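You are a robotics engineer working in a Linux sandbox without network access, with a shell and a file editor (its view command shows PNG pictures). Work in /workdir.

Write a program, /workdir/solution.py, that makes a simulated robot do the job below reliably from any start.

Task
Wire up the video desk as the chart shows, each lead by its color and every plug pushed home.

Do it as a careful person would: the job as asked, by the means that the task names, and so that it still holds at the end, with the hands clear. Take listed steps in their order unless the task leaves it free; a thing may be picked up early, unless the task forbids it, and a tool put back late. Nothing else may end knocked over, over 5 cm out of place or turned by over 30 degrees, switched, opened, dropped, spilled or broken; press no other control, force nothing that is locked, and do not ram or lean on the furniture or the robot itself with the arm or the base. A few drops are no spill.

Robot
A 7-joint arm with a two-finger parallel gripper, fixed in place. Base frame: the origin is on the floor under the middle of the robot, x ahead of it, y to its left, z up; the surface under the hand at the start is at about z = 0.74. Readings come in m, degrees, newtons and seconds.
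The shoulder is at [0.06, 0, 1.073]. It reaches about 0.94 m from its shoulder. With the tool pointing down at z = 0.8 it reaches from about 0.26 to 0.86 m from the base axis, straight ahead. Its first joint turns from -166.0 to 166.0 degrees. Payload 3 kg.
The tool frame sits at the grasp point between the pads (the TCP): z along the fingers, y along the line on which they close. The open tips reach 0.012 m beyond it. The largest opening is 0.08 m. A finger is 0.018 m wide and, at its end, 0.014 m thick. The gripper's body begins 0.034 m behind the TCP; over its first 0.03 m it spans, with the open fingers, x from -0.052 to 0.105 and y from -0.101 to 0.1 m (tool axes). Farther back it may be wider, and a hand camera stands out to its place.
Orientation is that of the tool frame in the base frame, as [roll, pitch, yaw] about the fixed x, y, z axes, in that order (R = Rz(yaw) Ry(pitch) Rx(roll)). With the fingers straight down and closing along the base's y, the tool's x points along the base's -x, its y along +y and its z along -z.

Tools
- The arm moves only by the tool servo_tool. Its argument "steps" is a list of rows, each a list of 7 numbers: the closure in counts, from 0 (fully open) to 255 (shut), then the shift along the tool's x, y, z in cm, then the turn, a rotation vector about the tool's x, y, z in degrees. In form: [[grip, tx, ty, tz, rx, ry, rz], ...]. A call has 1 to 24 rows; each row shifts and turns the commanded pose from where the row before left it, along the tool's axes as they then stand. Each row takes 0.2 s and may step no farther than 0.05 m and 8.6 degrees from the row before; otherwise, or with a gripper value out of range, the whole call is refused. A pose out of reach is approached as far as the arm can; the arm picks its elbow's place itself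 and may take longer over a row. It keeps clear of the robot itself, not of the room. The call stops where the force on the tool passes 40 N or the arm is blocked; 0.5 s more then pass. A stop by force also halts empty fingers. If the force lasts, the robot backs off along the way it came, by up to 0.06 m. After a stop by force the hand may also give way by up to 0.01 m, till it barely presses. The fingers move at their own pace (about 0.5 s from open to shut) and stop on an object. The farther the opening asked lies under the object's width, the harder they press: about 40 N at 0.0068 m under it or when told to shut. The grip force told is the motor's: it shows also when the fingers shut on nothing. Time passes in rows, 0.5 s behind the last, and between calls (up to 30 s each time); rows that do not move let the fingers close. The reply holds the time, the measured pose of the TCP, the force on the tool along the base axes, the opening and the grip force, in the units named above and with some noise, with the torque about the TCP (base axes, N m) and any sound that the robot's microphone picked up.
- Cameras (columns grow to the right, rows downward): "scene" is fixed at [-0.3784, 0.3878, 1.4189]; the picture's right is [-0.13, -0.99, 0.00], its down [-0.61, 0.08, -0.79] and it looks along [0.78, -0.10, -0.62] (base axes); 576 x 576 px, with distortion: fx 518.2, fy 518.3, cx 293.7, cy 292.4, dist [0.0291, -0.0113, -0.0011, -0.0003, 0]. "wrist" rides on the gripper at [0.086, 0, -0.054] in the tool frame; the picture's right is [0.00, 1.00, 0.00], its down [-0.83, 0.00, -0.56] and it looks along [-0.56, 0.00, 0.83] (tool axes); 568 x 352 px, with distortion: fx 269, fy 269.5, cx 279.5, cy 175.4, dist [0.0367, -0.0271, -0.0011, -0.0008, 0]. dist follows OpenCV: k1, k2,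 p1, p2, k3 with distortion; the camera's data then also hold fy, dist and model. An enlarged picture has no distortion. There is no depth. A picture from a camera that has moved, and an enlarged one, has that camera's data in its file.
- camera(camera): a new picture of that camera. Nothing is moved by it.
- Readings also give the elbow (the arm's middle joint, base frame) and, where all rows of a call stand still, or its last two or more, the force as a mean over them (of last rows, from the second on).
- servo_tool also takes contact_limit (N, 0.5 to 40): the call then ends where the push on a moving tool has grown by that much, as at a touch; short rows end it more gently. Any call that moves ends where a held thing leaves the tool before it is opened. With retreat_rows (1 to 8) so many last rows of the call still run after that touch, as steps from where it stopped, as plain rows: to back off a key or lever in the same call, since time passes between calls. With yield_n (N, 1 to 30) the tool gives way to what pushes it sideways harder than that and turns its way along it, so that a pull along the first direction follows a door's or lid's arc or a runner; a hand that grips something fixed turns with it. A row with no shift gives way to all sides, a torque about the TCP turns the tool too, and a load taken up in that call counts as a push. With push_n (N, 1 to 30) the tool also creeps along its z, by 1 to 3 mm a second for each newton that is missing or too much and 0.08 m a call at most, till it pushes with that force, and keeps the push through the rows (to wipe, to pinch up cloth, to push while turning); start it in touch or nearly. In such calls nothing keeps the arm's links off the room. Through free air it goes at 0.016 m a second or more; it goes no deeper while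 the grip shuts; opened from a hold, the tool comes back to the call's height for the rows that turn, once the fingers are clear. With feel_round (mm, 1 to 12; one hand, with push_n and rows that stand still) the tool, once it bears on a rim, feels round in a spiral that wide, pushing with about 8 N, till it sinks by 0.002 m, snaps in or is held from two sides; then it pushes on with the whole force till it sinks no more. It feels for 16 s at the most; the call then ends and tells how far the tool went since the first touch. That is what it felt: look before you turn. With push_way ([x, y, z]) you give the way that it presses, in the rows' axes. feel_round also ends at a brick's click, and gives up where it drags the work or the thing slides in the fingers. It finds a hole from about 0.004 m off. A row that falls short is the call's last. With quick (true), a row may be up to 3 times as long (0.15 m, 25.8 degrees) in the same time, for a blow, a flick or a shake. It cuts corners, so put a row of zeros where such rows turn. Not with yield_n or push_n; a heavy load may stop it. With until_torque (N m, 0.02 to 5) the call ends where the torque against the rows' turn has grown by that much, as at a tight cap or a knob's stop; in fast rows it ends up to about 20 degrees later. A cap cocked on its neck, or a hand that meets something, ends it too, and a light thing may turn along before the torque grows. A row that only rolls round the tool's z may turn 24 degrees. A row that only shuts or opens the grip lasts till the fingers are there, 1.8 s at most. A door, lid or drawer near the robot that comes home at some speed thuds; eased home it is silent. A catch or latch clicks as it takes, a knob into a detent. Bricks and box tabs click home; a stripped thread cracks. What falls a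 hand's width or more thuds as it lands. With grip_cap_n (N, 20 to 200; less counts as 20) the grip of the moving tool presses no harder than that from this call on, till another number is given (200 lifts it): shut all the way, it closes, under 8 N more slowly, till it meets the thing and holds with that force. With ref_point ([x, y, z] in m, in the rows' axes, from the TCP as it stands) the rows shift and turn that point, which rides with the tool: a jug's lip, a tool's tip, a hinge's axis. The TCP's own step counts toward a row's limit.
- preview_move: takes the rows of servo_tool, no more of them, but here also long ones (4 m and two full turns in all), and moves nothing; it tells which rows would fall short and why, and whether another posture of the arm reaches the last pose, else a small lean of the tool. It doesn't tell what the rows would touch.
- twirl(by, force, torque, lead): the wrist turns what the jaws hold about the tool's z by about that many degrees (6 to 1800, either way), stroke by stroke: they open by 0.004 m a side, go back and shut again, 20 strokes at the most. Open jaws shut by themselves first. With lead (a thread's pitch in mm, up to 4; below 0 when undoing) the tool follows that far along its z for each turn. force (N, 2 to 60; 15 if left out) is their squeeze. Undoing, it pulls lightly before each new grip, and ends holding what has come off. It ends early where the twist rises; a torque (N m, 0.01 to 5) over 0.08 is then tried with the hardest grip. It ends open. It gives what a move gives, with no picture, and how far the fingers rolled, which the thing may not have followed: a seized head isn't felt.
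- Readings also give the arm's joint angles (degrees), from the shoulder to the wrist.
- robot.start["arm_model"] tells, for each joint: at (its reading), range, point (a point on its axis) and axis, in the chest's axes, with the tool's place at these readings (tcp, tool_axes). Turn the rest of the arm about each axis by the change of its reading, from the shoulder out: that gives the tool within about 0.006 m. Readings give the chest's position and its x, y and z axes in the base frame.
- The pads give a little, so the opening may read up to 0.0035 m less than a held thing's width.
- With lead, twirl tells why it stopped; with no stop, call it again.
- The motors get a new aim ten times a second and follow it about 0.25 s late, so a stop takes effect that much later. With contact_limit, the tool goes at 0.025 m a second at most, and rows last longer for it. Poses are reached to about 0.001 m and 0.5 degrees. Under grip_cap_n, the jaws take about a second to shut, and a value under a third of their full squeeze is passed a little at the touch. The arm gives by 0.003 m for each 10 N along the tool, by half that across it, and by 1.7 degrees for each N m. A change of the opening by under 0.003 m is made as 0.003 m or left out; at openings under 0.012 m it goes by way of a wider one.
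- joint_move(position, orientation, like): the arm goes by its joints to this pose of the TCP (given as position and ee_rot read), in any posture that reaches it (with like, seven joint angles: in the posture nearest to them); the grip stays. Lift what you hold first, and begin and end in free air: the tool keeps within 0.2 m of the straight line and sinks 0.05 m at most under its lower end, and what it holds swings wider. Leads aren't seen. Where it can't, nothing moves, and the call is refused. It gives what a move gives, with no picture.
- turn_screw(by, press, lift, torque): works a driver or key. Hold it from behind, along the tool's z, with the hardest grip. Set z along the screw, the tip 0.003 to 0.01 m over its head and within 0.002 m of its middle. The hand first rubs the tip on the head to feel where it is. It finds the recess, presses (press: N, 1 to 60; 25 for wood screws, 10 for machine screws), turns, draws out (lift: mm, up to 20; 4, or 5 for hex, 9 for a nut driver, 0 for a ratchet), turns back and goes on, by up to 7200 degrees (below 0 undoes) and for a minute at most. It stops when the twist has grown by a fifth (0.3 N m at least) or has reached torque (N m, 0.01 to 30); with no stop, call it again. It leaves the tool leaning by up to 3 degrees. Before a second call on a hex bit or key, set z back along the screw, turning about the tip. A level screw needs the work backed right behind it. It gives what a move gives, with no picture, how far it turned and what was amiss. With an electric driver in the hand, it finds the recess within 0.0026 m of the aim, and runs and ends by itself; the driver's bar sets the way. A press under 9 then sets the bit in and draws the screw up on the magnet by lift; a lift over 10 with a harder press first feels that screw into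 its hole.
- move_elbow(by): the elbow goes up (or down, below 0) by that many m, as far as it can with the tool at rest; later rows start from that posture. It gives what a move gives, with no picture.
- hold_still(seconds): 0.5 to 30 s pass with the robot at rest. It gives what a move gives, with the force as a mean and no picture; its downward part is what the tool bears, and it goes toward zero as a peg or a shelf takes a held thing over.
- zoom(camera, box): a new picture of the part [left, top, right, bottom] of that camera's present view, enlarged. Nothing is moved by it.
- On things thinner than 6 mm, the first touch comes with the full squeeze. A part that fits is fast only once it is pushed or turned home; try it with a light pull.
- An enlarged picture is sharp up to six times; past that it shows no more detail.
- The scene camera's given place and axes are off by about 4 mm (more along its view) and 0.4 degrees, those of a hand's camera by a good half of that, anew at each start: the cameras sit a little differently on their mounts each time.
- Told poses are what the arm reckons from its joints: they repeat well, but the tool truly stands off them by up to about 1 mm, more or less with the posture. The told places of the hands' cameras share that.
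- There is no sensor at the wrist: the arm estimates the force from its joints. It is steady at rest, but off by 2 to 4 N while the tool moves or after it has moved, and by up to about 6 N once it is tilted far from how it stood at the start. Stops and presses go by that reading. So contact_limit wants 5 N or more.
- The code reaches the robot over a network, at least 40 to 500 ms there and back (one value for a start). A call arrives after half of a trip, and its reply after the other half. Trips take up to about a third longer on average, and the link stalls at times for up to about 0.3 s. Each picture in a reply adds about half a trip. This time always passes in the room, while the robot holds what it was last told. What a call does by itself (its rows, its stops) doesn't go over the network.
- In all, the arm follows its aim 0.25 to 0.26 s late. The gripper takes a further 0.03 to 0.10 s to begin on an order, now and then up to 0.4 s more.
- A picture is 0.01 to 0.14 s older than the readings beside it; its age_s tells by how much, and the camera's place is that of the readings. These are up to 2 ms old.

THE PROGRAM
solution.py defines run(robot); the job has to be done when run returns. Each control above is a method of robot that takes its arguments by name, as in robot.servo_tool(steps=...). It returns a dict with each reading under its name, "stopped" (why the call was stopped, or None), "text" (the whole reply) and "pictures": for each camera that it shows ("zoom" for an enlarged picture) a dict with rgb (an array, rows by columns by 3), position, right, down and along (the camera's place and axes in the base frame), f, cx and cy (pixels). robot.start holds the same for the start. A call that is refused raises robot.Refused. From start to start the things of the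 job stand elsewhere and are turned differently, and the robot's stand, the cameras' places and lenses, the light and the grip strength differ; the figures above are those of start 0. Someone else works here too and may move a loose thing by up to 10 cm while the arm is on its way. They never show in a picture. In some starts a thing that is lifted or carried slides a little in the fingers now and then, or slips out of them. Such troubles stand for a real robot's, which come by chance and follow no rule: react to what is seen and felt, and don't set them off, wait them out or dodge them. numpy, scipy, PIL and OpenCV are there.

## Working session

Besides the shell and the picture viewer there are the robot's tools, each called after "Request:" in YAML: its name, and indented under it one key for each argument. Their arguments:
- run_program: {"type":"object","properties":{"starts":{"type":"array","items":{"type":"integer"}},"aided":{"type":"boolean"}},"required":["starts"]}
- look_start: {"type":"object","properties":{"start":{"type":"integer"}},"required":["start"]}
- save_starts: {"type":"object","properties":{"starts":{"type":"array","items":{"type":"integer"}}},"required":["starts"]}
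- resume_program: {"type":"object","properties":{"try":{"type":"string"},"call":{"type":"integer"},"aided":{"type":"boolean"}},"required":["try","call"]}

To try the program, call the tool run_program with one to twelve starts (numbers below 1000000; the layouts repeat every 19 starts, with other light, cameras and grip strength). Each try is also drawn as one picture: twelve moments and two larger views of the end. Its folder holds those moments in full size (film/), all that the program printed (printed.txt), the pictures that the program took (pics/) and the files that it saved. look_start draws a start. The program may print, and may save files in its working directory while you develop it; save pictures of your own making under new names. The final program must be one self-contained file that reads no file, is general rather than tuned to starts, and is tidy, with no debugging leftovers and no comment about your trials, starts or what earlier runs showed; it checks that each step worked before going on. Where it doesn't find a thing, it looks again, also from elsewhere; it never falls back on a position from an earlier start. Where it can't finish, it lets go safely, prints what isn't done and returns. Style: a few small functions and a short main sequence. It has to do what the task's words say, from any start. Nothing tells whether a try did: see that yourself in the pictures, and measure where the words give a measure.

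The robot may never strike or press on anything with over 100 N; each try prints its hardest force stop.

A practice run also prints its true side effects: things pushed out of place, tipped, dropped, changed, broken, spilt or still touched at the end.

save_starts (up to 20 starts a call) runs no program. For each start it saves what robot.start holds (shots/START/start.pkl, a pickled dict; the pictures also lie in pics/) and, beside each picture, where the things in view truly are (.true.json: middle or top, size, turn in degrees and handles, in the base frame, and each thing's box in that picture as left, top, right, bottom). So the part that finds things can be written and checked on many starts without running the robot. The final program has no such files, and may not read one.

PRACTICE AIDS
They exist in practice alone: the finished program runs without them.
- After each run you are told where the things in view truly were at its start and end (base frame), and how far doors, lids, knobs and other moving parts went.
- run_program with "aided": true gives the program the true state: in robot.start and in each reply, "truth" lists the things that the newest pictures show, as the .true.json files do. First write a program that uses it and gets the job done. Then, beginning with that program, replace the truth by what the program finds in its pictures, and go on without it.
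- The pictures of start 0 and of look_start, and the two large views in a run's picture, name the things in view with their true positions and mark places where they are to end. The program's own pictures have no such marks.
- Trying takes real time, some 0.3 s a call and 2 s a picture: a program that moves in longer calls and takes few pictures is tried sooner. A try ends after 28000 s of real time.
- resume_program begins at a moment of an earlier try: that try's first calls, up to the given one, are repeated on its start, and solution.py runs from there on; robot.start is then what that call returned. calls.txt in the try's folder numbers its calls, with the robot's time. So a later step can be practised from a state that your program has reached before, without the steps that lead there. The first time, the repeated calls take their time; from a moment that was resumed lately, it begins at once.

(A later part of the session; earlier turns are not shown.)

```bash
cd /workdir; cat src/e_work.py; cat src/dev.py
```

```text
# ---------------------------------------------------------------- handling a plug

SNAG = 8  # a carried lead that pulls back with this many newtons is caught on something
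FIRM = 30  # newtons that are enough for a plug that has snapped in
MOVES, SETBACKS = 70, 20  # the most that are borne before giving up


def overview(arm, angle):
    """Pictures of the whole table in front of the devices, from one of several angles."""
    arm.open(0.08)
    x, aside, tilt = ((-0.17, 0, -15), (-0.21, 0.05, -8), (-0.13, -0.05, -22))[angle % 3]
    views = []
    for y in (-0.3, 0, 0.3)[::-1 if arm.pose[1, 3] > 0 else 1]:
        hand = hand_at([x, y + aside, 0.30], tilt=tilt)
        hand = hand if arm.reaches(hand) else hand_at([-0.21, 0.8 * y, 0.30], tilt=-8)
        if not views and not arm.line(hand):
            raise Trouble("the arm was stopped: " + arm.reading["stopped"])
        arm.swing(hand)
        views.append(arm.look(box_corners((-0.31, 0.02), (y - 0.17, y + 0.17), [0])))
    return views


def look_closely(arm, palette, views, plug, colour, done):
    """The map with a close view added and the plug's frame, from as straight above as the arm can look."""
    x, y = plug[:2, 3]
    stands = (hand_looking_at([min(x, -0.06), y, 0], 0.23, 0, tilt) for tilt in (-22, -12, -2, 8, 18))
    arm.go(next((hand for hand in stands if has_room(arm, hand, 0.08, done)), hand_at([-0.16, y, 0.22])))
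    view = arm.look(box_corners((x - 0.1, x + 0.08), (y - 0.12, y + 0.12), [0]))
    table = Map([*views, view], palette, done)
    near = [pose for pose in table.plugs(colour) if np.linalg.norm(pose[:3, 3] - plug[:3, 3]) < 0.025]
    if not near:
        raise Trouble("the plug is no longer there")
    plug = fit_lying(view, palette, colour, near[0])
    debug("hover", np.round(plug[:3, 3], 4), np.round(angles(plug), 1))
    return table, plug


def holds(arm, width):
    return arm.closure == 255 and abs(arm.reading["opening"] + 0.001 - width) < 0.002


def grip(arm, hand, opening):
    """Comes down on the pose with the fingers that far open, and shuts them."""
    arm.open(opening)
    arm.go(raised(hand, max(TRAVEL_Z, arm.pose[2, 3] - 0.03)))
    arm.go(raised(hand, hand[2, 3] + 0.03), within=0.001)
    if not arm.line(hand, stride=0.005, contact_limit=8) and arm.pose[2, 3] > hand[2, 3] + 0.003:
        raise Trouble("the fingers met something")
    arm.open(0)
    debug("closed", arm.reading["opening"], arm.reading["contact_force"], np.round(arm.pose[:3, 3] - hand[:3, 3], 4))


def let_go(arm, done):
    """Opens the fingers, wide if there is room, and lifts the hand clear, stepping out of any cord that it catches."""
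    wide = 0.045 if has_room(arm, arm.pose, 0.045, done) else 0
    arm.open(np.clip(arm.reading["opening"] + 0.01, wide, 0.08))
    low = raised(arm.pose, max(arm.pose[2, 3], 0.03))
    across = low[:3, 1] * [1, 1, 0] * np.copysign(1, low[0, 1])
    for aside in (0.03, -0.03, 0.06, -0.06):
        if arm.line(raised(arm.pose, max(arm.pose[2, 3], CLEAR_Z)), contact_limit=SNAG):
            return
        debug("CAUGHT", np.round(arm.pose[:3, 3], 3), arm.reading["stopped"][:70])
        arm.line(raised(arm.pose, low[2, 3]), contact_limit=SNAG)
        if has_room(arm, frame(aside * across) @ low, arm.reading["opening"], done):
            arm.line(frame(aside * across) @ low, contact_limit=SNAG)
    raise Trouble("the hand is caught in a cord")


def measure_hold(arm, palette, socket, hold):
    """The plug's frame in the tool frame, seen with the table behind it."""
    stands = [hand_at([x, socket.y + aside, CARRY_Z], tilt=tilt)
              for x, tilt in ((-0.115, -12), (-0.15, -2)) for aside in (0, 0.02, -0.02)]
    for hand in list(filter(arm.reaches, stands))[:3]:
        arm.go(hand, contact_limit=SNAG)
        if not holds(arm, socket.kind.width):
            raise Trouble("the plug is not rightly in the fingers")
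        view = arm.look(apply(arm.pose @ hold, box_corners((-0.025, 0.05), (-0.022, 0.022), (-0.016, 0.02))))
        plug = fit_held(view, palette, socket.colour, arm.pose @ hold)
        if plug is not None:
            seen = inv(hold) @ inv(arm.pose) @ plug
            debug("hold", np.round(seen[:3, 3] * 1000, 1), np.round(angles(seen), 1), arm.reading["opening"])
            return hold @ frame(seen[:3, 3], pitch=angles(seen)[1])
    raise Trouble("the plug is not seen in the fingers")


def press(arm, way, latched):
    """Pushes the held plug on by that way, then ever harder, till it has snapped in and goes no farther."""
    step, snaps = [*(0.2 * arm.pose[0, :3]), 0, 0, 0], arm.heard["snap"]
    for count in [max(int(way / 0.002), 0) + 1] + [1] * 11:
        before = arm.pose[0, 3]
        ran = arm.rows([step] * count, yield_n=3)
        debug("press", np.round(arm.pose[:3, 3], 4), np.round(arm.desk[:3, :3].T @ arm.reading["contact_force"], 1), arm.heard["snap"] - snaps, ran)
        bottomed = latched and arm.pose[0, 3] - before < 0.001
        latched = latched or arm.heard["snap"] > snaps
        firm = latched and -arm.desk[:3, 0] @ arm.reading["contact_force"] > FIRM
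        if not ran or bottomed or firm or arm.pose[0, 3] > -0.012:
            return


def insert(arm, kind, dock):
    """Feeds the plug in, feeling for the hole if it has to, and presses; tells whether it snapped home."""
    def short_of(gap):
        return frame([-gap, 0, 0]) @ dock

    def entered():
        return dock[0, 3] - arm.pose[0, 3] < kind.nose - 0.004

    snaps = arm.heard["snap"]
    arm.go(short_of(kind.nose + 0.005), within=0.0005, contact_limit=SNAG)
    arm.line(short_of(kind.nose - 0.012 if kind is JACK else -0.002), stride=0.002, contact_limit=8 if kind is JACK else 20)
    debug("probe", np.round(arm.pose[:3, 3] - dock[:3, 3], 4), bool(arm.reading["stopped"]), arm.heard["snap"] - snaps)
    if not entered():
        arm.rows([np.zeros(6)] * 3, push_n=9, feel_round=3, push_way=arm.pose[0, :3].tolist())
        debug("felt", np.round(arm.pose[:3, 3] - dock[:3, 3], 4), arm.reading["stopped"])
    if arm.heard["snap"] > snaps:
        press(arm, 0, True)
    elif entered():
        press(arm, dock[0, 3] - arm.pose[0, 3] + 0.002, False)
    return arm.heard["snap"] > snaps


def plug_in(arm, palette, socket, hold, done):
    """Takes the lifted plug into the socket, looking at it anew after each miss."""
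    for higher in (0, 0, 0.002, -0.002):
        hold = measure_hold(arm, palette, socket, hold)
        dock = docking(arm, socket, hold, done)
        if dock is None:
            raise Trouble("the plug sits badly in the fingers")
        if insert(arm, socket.kind, frame([0, 0, higher]) @ dock):
            done.append(socket)
            return
        if arm.pose[0, 3] > min(dock[0, 3] + 0.003, -0.012):
            done.append(socket)
            raise Trouble("the fingers slid along the plug")
        arm.go(frame([-socket.kind.nose - 0.015, 0, 0]) @ dock, stride=0.005)
    raise Trouble("the plug does not go in")


def topple(arm, done):
    """Lets a plug that stood on edge fall flat, by tilting it past its balance first."""
    lifted = raised(arm.pose, 0.06)
    for roll in np.random.default_rng().permutation([42, -42]):
        if has_room(arm, lifted @ frame(roll=roll), 0.04, done):
            arm.go(lifted, contact_limit=SNAG)
            arm.go(lifted @ frame(roll=roll), contact_limit=SNAG)
            arm.open(0.04)
            arm.go(raised(lifted, TRAVEL_Z))
            return True
    return False


def carry_out(arm, palette, move, done):
    """Grips the plug or its cord and makes the move; if that fails, brings it back the way it came."""
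    grip(arm, move.grasp.hand, move.grasp.opening)
    if move.socket.kind is VIDEO and holds(arm, VIDEO.height) and topple(arm, done):
        return
    if move.aim != "drag" and not holds(arm, CORD_WIDTH if move.hold is None else move.socket.kind.width):
        raise Trouble("the fingers did not close on the one thing")
    trail = [arm.pose]
    try:
        arm.go(frame([0, 0, 0.002]) @ arm.pose)
        for hand in move.path:
            arm.go(hand, contact_limit=SNAG)
            trail.append(hand)
        if move.aim == "insert":
            plug_in(arm, palette, move.socket, move.hold, done)
    except Trouble:
        for hand in reversed(trail) if arm.reading["opening"] > 0.001 and move.socket not in done else ():
            arm.line(hand, contact_limit=SNAG)
        raise


# ---------------------------------------------------------------- the job

def measure_gap(arm, palette, socket, done):
    """How far the socket's plug stands out of home; None if none shows there."""
    stands = [hand_looking_at([-0.025, socket.y, SOCKET_Z], 0.21, yaw, tilt)
              for yaw, tilt in ((0, -12), (25, 5), (-25, 5), (0, 15))]
    for hand in [hand for hand in stands if has_room(arm, hand, 0.08, done)]:
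        arm.go(hand)
        view = arm.look(apply(seated(socket), box_corners((-0.06, 0.025), (-0.03, 0.03), [0])))
        plug = fit_seated(view, palette, socket)
        if plug is not None:
            return -apply(plug, box_corners([BODY / 2], (-socket.kind.width / 2, socket.kind.width / 2), [0]))[:, 0].min()
    return None


def push_home(arm, socket, gap, done):
    """Takes the plug in the socket by its sleeve, so that the fingers bear on its back, and presses."""
    dock = docking(arm, socket, inv(frame([-BODY / 2 - 0.011, 0, 0]) @ pinch(6)), set(done) - {socket})
    if dock is not None:
        grip(arm, frame([-gap, 0, 0]) @ dock, 0.026)
        press(arm, gap + 0.008, gap < 0.002)
        let_go(arm, done)


def inspect(arm, palette, done, pushes):
    """Looks at each plug that went in: presses those that stand out, and strikes empty sockets off the list.

    Tells whether all was in order.
    """
    debug("MOVE inspect")
    in_order = True
    for socket in sorted(done, key=lambda socket: socket.y * arm.pose[1, 3], reverse=True):
        arm.open(0.08)
        gap = measure_gap(arm, palette, socket, done)
        if gap is None:
            debug("OUT", socket.name, gap)
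            in_order = False
            done.remove(socket)
        elif gap > 0.0005 * (1 + min(pushes[socket], 2)):
            debug("PROUD", socket.name, gap)
            in_order = False
            pushes[socket] += 1
            push_home(arm, socket, gap, done)
    return in_order


def refine(arm, palette, views, scene, move):
    """Plans the move again after a close look at its plug."""
    socket = move.socket
    table, plug = look_closely(arm, palette, views, scene.loose[socket], socket.colour, scene.done)
    planner = Planner(Scene(arm, table, scene.loose | {socket: plug}, scene.done, scene.tried), socket)
    if move.aim == "insert" and planner.insertion:
        return planner.insertion
    return min(planner.shifts(), key=lambda shift: shift.cost, default=move)


def advance(arm, palette, views, done, tried):
    """Picks a move from the overview and makes it; notes it in tried if no plug goes in."""
    table = Map(views, palette, done)
    scene = Scene(arm, table, table.loose(done), done, tried)
    move = best_move(scene)
    debug("MOVE", move.socket.name)
    try:
        move = move if move.hold is None else refine(arm, palette, views, scene, move)
        debug("grasp", move.aim, round(move.grasp.cost, 2), round(move.cost, 2), np.round(move.grasp.hand[:2, 3], 3), round(angles(move.grasp.hand)[2]), np.round(move.path[-1][:2, 3] - move.grasp.hand[:2, 3], 3), move.aim == "insert")
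        carry_out(arm, palette, move, done)
    finally:
        if move.socket not in done:
            tried.append(move)


def wire_up(arm, done):
    """Plugs in one plug after another, keeping their sockets in done; checks them after any mishap and at the end."""
    tried, pushes, setbacks, mishap = [], Counter(), 0, False
    for _ in range(MOVES):
        checking = arm.heard.pop("pop", 0) or mishap or len(done) == len(CHART)
        try:
            let_go(arm, done)
            views, mishap = overview(arm, setbacks), False
            palette = Palette(views[1])
            if not checking:
                advance(arm, palette, views, done, tried)
            elif inspect(arm, palette, done, pushes) and len(done) == len(CHART):
                return
        except (Trouble, arm.robot.Refused) as trouble:
            debug("TROUBLE", str(trouble)[:90])
            setbacks, mishap = setbacks + 1, not checking
            if setbacks > SETBACKS:
                raise
    raise Trouble("gave up after too many moves")


def run(robot):
    arm, done = Arm(robot), []
    try:
        survey(arm)
        debug("desk", *arm.desk[:3, 3], angles(arm.desk)[2], *arm.mount[:3, 3], *Rotation.from_matrix(arm.mount[:3, :3]).as_rotvec(degrees=True), *arm.offsets)
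        wire_up(arm, done)
        print("All plugs are home.")
    except (Trouble, robot.Refused) as trouble:
        with suppress(Trouble):
            let_go(arm, done)
        empty = ", ".join(socket.name for socket in CHART if socket not in done)
        print(f"Not done: {trouble}. Empty sockets: {empty or 'none'}.")




# ---- development wrapper
import pickle as _pk, time as _tm
_LOG = []
_TXT = open("debug.txt", "w")
_ST = {"n": 0, "t": 0}
def debug(*a):
    print(f"[{_ST['n']} {_ST['t']}]", *a, file=_TXT, flush=True)
class _Spy:
    def __init__(s, robot):
        s._r = robot; s.start = robot.start; s.Refused = robot.Refused
        _LOG.append(("start", {}, {k: v for k, v in robot.start.items() if k != "pictures"}))
    def __getattr__(s, name):
        def call(**kw):
            r = getattr(s._r, name)(**kw)
            _ST["n"] += 1; _ST["t"] = r.get("t", _ST["t"])
            _LOG.append((name, kw, {k: v for k, v in r.items() if k != "pictures"}, {k: {a: b for a, b in p.items() if a != "rgb"} for k, p in r.get("pictures", {}).items()}))
            return r
        return call
_run = run
def run(robot):
    np.set_printoptions(suppress=True, linewidth=200)
    try:
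        _run(_Spy(robot))
    finally:
        _pk.dump(_LOG, open("log.pkl", "wb"))
```

```bash
cd /workdir; cat src/d_plan.py; cat summ.py; cat tmp/t12.py
```

```text
# ---------------------------------------------------------------- planning a move

CARRY_Z, TRAVEL_Z, CLEAR_Z, HOIST_Z = 0.068, 0.11, 0.2, 0.37
CLEAN = 2.5  # a grasp that costs no more than this catches nothing but the plug
STUCK, HOOKED = 8, 12  # the costs of a plug that cannot be taken, and of two leads hooked through each other
SHIFT, RELAY = 2.5, 7  # the costs of shifting a plug, and of laying a whole lead anew
TILTS = (-22, -12, 6, 10, 14, 18, 22)
STEPS = np.array([(x, y, 0) for x, y in product(np.arange(-0.1, 0.101, 0.01), repeat=2) if np.hypot(x, y) > 0.025])
Grasp = namedtuple("Grasp", "cost hand opening square")  # square: the hand's pose if it were not skewed
Move = namedtuple("Move", "cost aim socket grasp path hold")  # path: the hand's poses; hold: the plug in the tool frame


def hand_points(opening):
    """Points that fill the hand and the gap between its fingers, in the tool frame."""
    boxes = [((-0.021, 0.021), (-0.102, 0.102), (-0.055, -0.034)), ((-0.028, 0.028), (-0.102, 0.102), (-0.1, -0.055)),
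             ((-0.052, -0.028), (-0.04, 0.04), (-0.08, -0.042)), ((0.075, 0.11), (-0.022, 0.022), (-0.08, -0.046)),
             ((-0.009, 0.009), (-opening / 2 - 0.016, opening / 2 + 0.016), (-0.034, 0.012))]
    return np.vstack([np.stack(np.meshgrid(*(np.linspace(*ends, int(np.ptp(ends) / step) + 2)
                                             for ends, step in zip(box, (0.007, 0.014, 0.007)))), -1).reshape(-1, 3)
                      for box in boxes])


def has_room(arm, hand, opening, done):
    """Whether the hand can come down there, clear of the devices, the chart and the plugs that are in."""
    boxes = [((0, d.y - d.width / 2, 0), (d.depth, d.y + d.width / 2, d.height)) for d in DEVICES]
    boxes += [((0.06, -0.27, 0), (0.09, -0.17, 0.13)), ((0.12, -0.5, 0), (0.3, 0.5, 0.5))]
    for socket in done:
        boxes += [((-length, socket.y - width / 2, SOCKET_Z - 0.0075), (0, socket.y + width / 2, SOCKET_Z + top))
                  for length, width, top in ((BODY + BOOT, socket.kind.width, 0.0075), (0.075, 0.012, 0))]
    if not (arm.reaches(hand) and arm.reaches(raised(hand, max(hand[2, 3], TRAVEL_Z)))):
        return False
    points = apply(hand, hand_points(opening))
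    return all(np.maximum(low - points, points - high).max(1).min() > 0.002 for low, high in np.array(boxes))


def docking(arm, socket, hold, done):
    """The hand's pose with the held plug home, rolled about a jack's pin if it has to be; or None."""
    for roll in (0, 6, -6, 12, -12, 18, -18, 24, -24) if socket.kind is JACK else (0,):
        hand = seated(socket) @ frame(roll=roll) @ inv(hold)
        if has_room(arm, hand, socket.kind.width + 0.008, done):
            return hand
    return None


def pinch(tilt, clearance=0.0015):
    """The hand at a point of a lying plug's axis, its fingertips that far over the table."""
    back = 0.012 + 0.009 * np.tan(np.radians(abs(tilt))) - (LYING_Z - clearance) / np.cos(np.radians(tilt))
    return hand_at([0, 0, 0], 0, tilt) @ frame([0, 0, -back])


def new_cord(socket, loose):
    """Roughly where serving the socket lays cord that was not there before."""
    t, mate = np.linspace(0, 1, 50)[:, None], loose.get(MATES[socket], seated(MATES[socket]))
    for sweep in np.arange(0.04, 0.3, 0.01):
        a, b, d, c = (apply(plug, [-BODY / 2 - BOOT - back, 0, 0])[:2]
                      for plug in (seated(socket), mate) for back in (0, sweep))
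        cord = (1 - t) ** 3 * a + 3 * t * (1 - t) * ((1 - t) * b + t * c) + t ** 3 * d
        if np.linalg.norm(np.diff(cord, axis=0), axis=1).sum() > CORD:
            break
    return np.vstack([seated(socket)[:2, 3], cord[:24] if MATES[socket] in loose else cord])


def cover(cord, places):
    """How much the cord hinders taking plugs at these places; most where it hangs in the air, near the devices."""
    distance = np.linalg.norm(cord - places[..., None, :2], axis=-1)
    near = 0.9 * ramp(distance, 0.048, 0.025) + 0.1 * ramp(distance, 0.08, 0.04)
    return (near * (5 + 5 * ramp(cord[:, 0], -0.12, -0.08))).max(-1)


def pinning(distance):
    """The cost of lifting a plug whose cord runs under another at that distance from it."""
    return 6 * ramp(distance, 0.25, 0.05)


class Scene:
    """What lies on the table now, and where the cords will lie later."""

    def __init__(self, arm, table, loose, done, tried):
        self.arm, self.table, self.loose, self.done, self.tried = arm, table, loose, done, tried
        # by the lead's colour and those of its plugs that will still be loose
        self.cords = {(socket.colour, frozenset(plugs) & {MATES[socket]}): new_cord(socket, plugs)
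                      for socket in loose for plugs in (loose, {})}

    def fits(self, hand, opening):
        return has_room(self.arm, hand, opening, self.done)

    def crowding(self, litter, place, opening):
        """The cost of what lies under, between or close by open fingers at that place."""
        x, y = np.meshgrid(np.linspace(-0.012, 0.012, 13), np.linspace(-1, 1, 33) * (opening / 2 + 0.016))
        weight = np.where(abs(y) < opening / 2 + 0.013, 60, 20)
        return (weight * self.table.at(litter, apply(place, np.dstack([x, y, 0 * x])))).mean()

    def grasps(self, litter, spots, width=0.007, clearance=0.0005, best_tilt=6):
        """The grasps at these spots (cost, frame) for which there is room, the cheapest first."""
        options = []
        for (cost, spot), skew, way, slack in product(spots, (0, 10, -10, 20, -20), (0, 180), (0.012, 0.007)):
            opening = width + slack + 0.0005 * abs(skew)
            cost += self.crowding(litter, spot @ frame(yaw=skew), opening)
            cost += 0.033 * abs(skew) + 0.003 * way + 80 * (0.012 - slack)
            cost += sum(ramp(np.linalg.norm((spot - move.grasp.hand)[:2, 3]), 0.025, 0.005) for move in self.tried)
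            options += [(cost + 0.04 * abs(tilt - best_tilt), spot, skew, way, tilt, opening) for tilt in TILTS]
        for cost, spot, skew, way, tilt, opening in sorted(options, key=lambda option: option[0]):
            square, hand = (spot @ frame(yaw=way + turn) @ pinch(tilt, clearance) for turn in (0, skew))
            if self.fits(hand, opening):
                yield Grasp(cost, hand, opening, square)

    def place_costs(self, litter, colour, places):
        """How bad these places are for a plug of that colour, now and once the other cords are in."""
        covers = [cover(cord, places) for (other, _), cord in self.cords.items() if other != colour]
        cost = np.max([0 * places[:, 0], *covers], axis=0) + 50 * self.table.at(blurred(litter, 0.016), places)
        return np.where((abs(places[:, 0] + 0.155) < 0.09) & (abs(places[:, 1]) < 0.44), cost, np.inf)

    def beds(self, litter, socket):
        """Frames between the plugs for laying the socket's lead in a U, with their costs, the cheapest first."""
        beds = np.array([frame([x, y, 0], yaw) for x, y, yaw in product(
            np.arange(-0.24, -0.07, 0.02), np.arange(-0.4, 0.41, 0.02), range(-90, 91, 30))])
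        shape = np.array([(-back, side, 0, 1) for back in (0, 0.06, 0.12, 0.18) for side in (-0.03, 0.03)])
        points = (beds @ shape.T).transpose(0, 2, 1)[..., :3]
        costs = sum(self.place_costs(litter, socket.colour, points[:, end]) for end in (0, 1)) / 2
        costs += 15 * self.table.at(blurred(litter, 0.016), points).mean(1) + 1 - beds[:, 0, 0]
        costs += 8 * abs(beds[:, 1, 3] - (socket.y + MATES[socket].y) / 2)
        costs[points[..., 0].min(1) < -0.33] = np.inf
        return [(costs[i], beds[i]) for i in np.argsort(costs) if costs[i] < np.inf]

    def ends(self, colour):
        """Frames of the lead's plugs, as far as they show."""
        return [self.loose.get(end, seated(end)) for end in LEADS[colour] if end in self.loose or end in self.done]

    def far_grasps(self, litter, colour):
        """The best grasp of the lead's cord as far as can be from its plugs, if there is one."""
        ends = self.ends(colour)
        spots = [(min((np.linalg.norm((spot - end)[:2, 3]) for end in ends), default=-spot[0, 3]), spot)
                 for spot in self.table.stretches(colour) if spot[0, 3] > -0.32]
        farthest = max((far for far, _ in spots), default=0)
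        return islice(self.grasps(litter, [(40 * (farthest - far), spot) for far, spot in spots]), 1)

    def fetches(self, socket):
        """Ways to draw a plug that does not show towards its socket by the cord, up over the table's edge if need be."""
        for grasp in self.far_grasps(self.table.foreign(set(LEADS) - {socket.colour}), socket.colour):
            way = [-0.13, socket.y, 0] - grasp.hand[:3, 3]
            way *= min(1, 0.18 / np.linalg.norm(way))
            path = [raised(frame(share * way) @ grasp.hand, z) for share, z in ((0.4, 0.08), (1, 0.02))]
            if all(self.fits(hand, 0.02) for hand in path):
                yield Move(grasp.cost, "fetch", socket, grasp, path, None)

    def relayings(self, socket):
        """Ways to hoist a lead with no plug in out by its middle, and to lay it down on top of all else."""
        litter = self.table.foreign(set(LEADS) - {socket.colour})
        for grasp in self.far_grasps(litter, socket.colour):
            side = sum((inv(grasp.hand) @ end)[1, 3] for end in self.ends(socket.colour))
            for cost, bed in self.beds(litter, socket):
                path = [raised(grasp.hand, HOIST_Z), hand_at([*bed[:2, 3], HOIST_Z])]
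                path += [bed @ hand_at([x, 0, z], -90 if side > 0 else 90)  # keeps it the same side up
                         for x, z in ((0.03, HOIST_Z), (0.03, 0.25), (-0.04, 0.17), (-0.12, 0.09), (-0.18, 0.025))]
                if all(self.fits(hand, 0.02) for hand in reversed(path)):
                    yield Move(grasp.cost + cost, "relay", socket, grasp, path, None)
                    return


class Planner:
    """Weighs the moves that can be made with one loose plug."""

    def __init__(self, scene, socket):
        self.scene, self.table, self.socket, self.kind = scene, scene.table, socket, socket.kind
        self.plug, self.mate = scene.loose[socket], scene.loose.get(MATES[socket], seated(MATES[socket]))
        self.cord = self.table.trace(self.plug, socket.colour)
        self.litter = self.table.litter(self.plug, self.cord, socket.colour)
        self.under = self.table.crossings(self.plug, socket.colour)
        self.insertion = self.find_insertion()
        self.covered, self.pinned = self.foresee()

    def move(self, cost, aim, grasp, path):
        return Move(grasp.cost + cost, aim, self.socket, grasp, path, self.hold(grasp))

    def hold(self, grasp):
        return inv(grasp.square) @ self.plug

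    def body_grasps(self):
        """Grasps of the body. The lead's own cord does not show against it, so that is looked for round it."""
        body = apply(self.plug, body_shape(self.kind))
        ring = self.table.shadow(body, 0.008) & ~self.table.shadow(body, 0.004)
        tangle = 50 * (self.litter * self.table.layers[self.socket.colour])[ring].mean()
        spots = [(tangle + 40 * abs(along + 0.002), self.plug @ frame([along, 0, 0]))
                 for along in (0.008, 0.003, -0.002, -0.006, -0.010, -0.013)]
        return self.scene.grasps(self.litter, spots, self.kind.width, 0.0015, 14)

    def lifting(self, grasp):
        """The hand's way up with the plug, which it first draws out from under whatever lies across its front."""
        plug, tip = grasp.hand @ self.hold(grasp), BODY / 2 + self.kind.nose
        xs = np.arange(0, tip + 0.006, 0.002)
        x, y = np.meshgrid(xs, np.arange(-0.02, 0.021, 0.002))
        crossed = xs[self.table.at(self.litter, apply(plug, np.dstack([x, y, 0 * x]))).sum(0) > 1.5]
        back = tip + 0.008 - min(crossed, default=tip - 0.007)
        hands = (plug @ frame([tip - back, 0, 0.002], pitch=pitch) @ frame([-tip, 0, 0]) @ inv(self.hold(grasp))
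                 for pitch in (300 * back, 0))
        drawn = next((hand for hand in hands if self.scene.fits(hand, self.kind.width)), grasp.hand)
        return [drawn, raised(drawn, CARRY_Z)]

    def find_insertion(self):
        """The move that plugs it in, if it can be taken cleanly; or None."""
        for grasp in takewhile(lambda grasp: grasp.cost < CLEAN, self.body_grasps()):
            hold = self.hold(grasp)
            if hold[0, 0] < 0 and hold[0, 3] < 0.005 and docking(self.scene.arm, self.socket, hold, self.scene.done) is not None:
                return self.move(0, "insert", grasp, self.lifting(grasp))
        return None

    def foresee(self):
        """The costs of each lead's covering the plug and of its pinning the cord, at each stage of its going in."""
        place, own, loose = self.plug[:3, 3], self.socket.colour, frozenset(self.scene.loose)
        blame = {colour: self.table.at(blurred(self.table.layers[colour], 0.015), place) for colour in LEADS} | {own: 0.005}
        cost = self.insertion.grasp.cost if self.insertion else STUCK
        covered = {(colour, lead & loose): cost * blame[colour] / sum(blame.values()) for colour, lead in LEADS.items()}
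        pinned = {(colour, lead & loose): pinning(self.under.get(colour, np.inf)) for colour, lead in LEADS.items()}
        if MATES[self.socket] in loose:  # carrying it past its mate would twist the lead
            pinned[own, LEADS[own]] = 3 * ramp(self.apart([0, self.socket.y, 0]), 0.02, -0.02)
        track = np.array([spot[:2, 3] for spot in self.cord])
        for (colour, left), cord in self.scene.cords.items():
            now = colour, LEADS[colour] & loose
            crossed = np.linalg.norm(track - cord[:, None], axis=-1).min(0) < 0.01
            covered[colour, left] = max(cover(cord, place), covered[now] * (1 if colour == own else 0.6 * len(left)))
            pinned[colour, left] = (colour != own) * max(0.4 * pinning(0.005 * np.flatnonzero(crossed)).max(initial=0),
                                                         pinned[now] * len(left))
        return covered, pinned

    def hindrance(self, left):
        """The costs of its being covered and of its being pinned once only these plugs are left."""
        stages = [(colour, lead & left) for colour, lead in LEADS.items()]
        return sum(map(self.covered.get, stages)), sum(map(self.pinned.get, stages))

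    def apart(self, places):
        """How far these places lie from the mate, on the side on which the plug belongs."""
        return (places - self.mate[:3, 3])[..., 1] * np.sign(self.socket.y - MATES[self.socket].y)

    def place_costs(self, places):
        cost = self.scene.place_costs(self.litter, self.socket.colour, places)
        cost += 8 * np.linalg.norm(places - self.plug[:3, 3], axis=1) + 20 * np.maximum(0.04 - self.apart(places), 0)
        cost += 10 * np.maximum(abs(places[:, 1] - self.socket.y) - 0.08, 0)
        return cost + 30 * np.maximum(np.linalg.norm(places - self.mate[:3, 3], axis=1) - 0.2, 0)

    def cheapest(self, costs, aim, grasp, slack, hand_for):
        """The move to the cheapest place, by its index, for which the hand has room and the cord is long enough."""
        for i in takewhile(lambda i: costs[i] < np.inf, np.argsort(costs)[:60]):
            hand = hand_for(i)
            taut = np.linalg.norm(hand[:3, 3] - apply(self.mate, [-BODY / 2 - BOOT, 0, 0])) > slack
            if not taut and hand[0, 3] > -0.3 and self.scene.fits(hand, grasp.opening):
                return [self.move(costs[i], aim, grasp, [hand])]
        return []

    def drags(self, grasp, costs, slack):
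        """The move that drags the plug by the best of STEPS, given what these cost."""
        swept = grasp.hand[:3, 3] + STEPS[:, None] * np.linspace(0.3, 1, 12)[:, None]
        return self.cheapest(costs + 20 * self.table.at(blurred(self.litter, 0.008), swept).max(1), "drag", grasp, slack,
                             lambda i: frame(STEPS[i] + [0, 0, 0.002]) @ grasp.hand)

    def shifts(self):
        """Ways to bring the plug to a better place: dragged by body, pin or sleeve, carried, or drawn by its cord."""
        lengths, heading, places = np.linalg.norm(STEPS, axis=1), angles(self.plug)[2], self.plug[:3, 3] + STEPS
        costs, ahead = self.place_costs(places), STEPS @ self.plug[:3, 0] / lengths
        ends = [(1.5, spot) for spot in self.cord[1:4]]
        ends += [(1.5, self.plug @ frame([BODY / 2 + 0.017, 0, 0]))] if self.kind is JACK else []
        for grasp in islice(self.scene.grasps(self.litter, ends, clearance=0.001), 1):
            yield from self.drags(grasp, costs + 1 + ahead, 0.25)
        for grasp in islice(self.body_grasps(), 1):
            yield from self.drags(grasp, costs + 0.5 * grasp.cost * (1 + ahead) + 0.015 * max(abs(heading) - 60, 0), 0.27)
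            turned = heading - np.clip(heading - np.clip(heading, -30, 30), -90, 90)
            for move in self.cheapest(costs + 0.3 + pinning(min(self.under.values(), default=np.inf)), "carry", grasp, 0.27,
                                      lambda i: frame(places[i] + [0, 0, 0.003], turned) @ inv(self.hold(grasp))):
                if grasp.cost < CLEAN:
                    yield move._replace(path=[*self.lifting(grasp), raised(move.path[0], CARRY_Z), *move.path])
        track = np.array([(self.plug @ frame([-back, 0, 0]))[:3, 3] for back in np.arange(0, 0.025, 0.005)]
                         + [spot[:3, 3] for spot in self.cord])
        costs = self.place_costs(track) + 9 * (np.arange(len(track)) < 5)
        for i, spot in list(enumerate(self.cord))[1:-1:3]:
            pull = spot[:3, 3] - self.plug[:3, 3]
            drawn = np.clip(STEPS @ pull / np.linalg.norm(pull) / 0.005, 0, len(track) - 1).astype(int)
            for grasp in islice(self.scene.grasps(self.litter, [(1 + 0.03 * i, spot)]), 1):
                yield from self.drags(grasp, costs[drawn] + 30 * (lengths - 0.005 * drawn), CORD - 0.03 - 0.005 * i)


def best_order(planners):
    """For each plug, the extra cost of beginning with it, and the cost of its being covered in the best order."""
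    def beginning_with(socket, left):
        return sum(planners[socket].hindrance(left)) + least(left - {socket})

    @cache
    def least(left):
        return min((beginning_with(socket, left) for socket in left), default=0)

    left, covered = frozenset(planners), {}
    regrets = {socket: beginning_with(socket, left) - least(left) for socket in planners}
    while left:
        socket = min(left, key=lambda socket: beginning_with(socket, left))
        covered[socket], left = planners[socket].hindrance(left)[0], left - {socket}
    return regrets, covered


def best_move(scene):
    """The insertion that the best order begins with, unless it pays to shift or fetch a plug or relay a lead first."""
    planners = {socket: Planner(scene, socket) for socket in scene.loose}
    regrets, covered = best_order(planners)
    tries = Counter((move.aim, move.socket) for move in scene.tried)
    debug("  order", [(s.name, round(float(a), 1)) for s, a in covered.items()])

    def victims(socket):
        left = frozenset(planners) - {socket}
        return [other for other in left if min(covered[other], planners[other].hindrance(left)[0]) > SHIFT]

    first = min((socket for socket in planners if planners[socket].insertion), default=None, key=lambda socket:
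                regrets[socket] + 1.5 * tries["insert", socket] + bool(victims(socket)) - 0.5 * (MATES[socket] in scene.done))
    options = [(regrets[first], planners[first].insertion)] if first else []
    options += [(SHIFT + 0.6 * move.cost - covered[socket], move)
                for socket in (victims(first) if first else planners) for move in planners[socket].shifts()]
    options += [(RELAY - STUCK * (move.grasp.hand[0, 3] < -0.28), move)
                for socket in CHART if socket not in (*planners, *scene.done) for move in scene.fetches(socket)]
    under = {(socket.colour, other) for socket, planner in planners.items() for other in planner.under}
    for socket in CHART[::2]:
        gain = max(covered[end] if end in planners and not planners[end].insertion else 0 for end in LEADS[socket.colour])
        gain += HOOKED * any((other, colour) in under for colour, other in under if colour == socket.colour)
        if LEADS[socket.colour].isdisjoint(scene.done) and all(RELAY - gain < cost for cost, _ in options):
            options += [(RELAY + 0.3 * move.cost - gain, move) for move in scene.relayings(socket)]
    debug("  under", sorted(under))
    for cost, m in options: debug("  option", m.aim, m.socket.name, round(m.grasp.cost, 2), round(m.cost, 2), np.round(m.path[-1][:2, 3] - m.grasp.hand[:2, 3], 2), round(float(cost), 2))
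    if not options:
        debug("MOVE none")
        raise Trouble("no plug can be taken")
    return min(options, key=lambda option: option[0] + 1.5 * tries[option[1].aim, option[1].socket])[1]


import sys
from devtools import *
for d in sorted(glob.glob(f'runs/{sys.argv[1]}*')):
    r=Run(d); print('==',d, 'moves',len(r.lines('MOVE')),'t',r.reading(len(r.log)-1)['t'], open(d+'/printed.txt').read().strip()[-150:])
    ev=[(n,l.split('] ',1)[1]) for k in ('TROUBLE','OUT ','PROUD','felt','CAUGHT') for n,l in r.lines('] '+k)]+[(n,l) for n,l in r.sounds() if 'snap' not in l]
    ev+=[(n,'SHIFT '+l.split('grasp ')[1].replace('array','')) for n,l in r.lines('] grasp') if l.endswith('False')]
    mv=r.lines('MOVE')
    for n,l in sorted(ev):
        k=max([i for i,(m,_) in enumerate(mv) if m<=n] or [0]); print(f'  {k} c{n} {mv[k][1].split("MOVE ")[1] if mv else ""}:',l[:130])
    print('  inserts',len(r.lines('] probe')),'snaps',sum('snap' in l for n,l in r.sounds()))
import sys; sys.path.insert(0,'.')
from devtools import *
g=load_src(); np.set_printoptions(suppress=True,precision=4,linewidth=160); globals().update({k:v for k,v in g.items() if not k.startswith('__') and k!='debug'})
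r=Run(sys.argv[1])
for n in range(int(sys.argv[2]),int(sys.argv[3])):
    e=r.log[n]
    if e[0]!='servo_tool': print(n,e[0]); continue
    arm=arm_of(g,r,n); print(n,len(e[1]['steps']),e[1].get('contact_limit'),arm.pose[:3,3],np.round(angles(arm.pose),1),np.round(arm.desk[:3,:3].T@arm.reading['contact_force'],1),np.round(arm.desk[:3,:3].T@arm.reading['torque'],2),arm.reading['opening'],(arm.reading['stopped'] or '')[:30])
```

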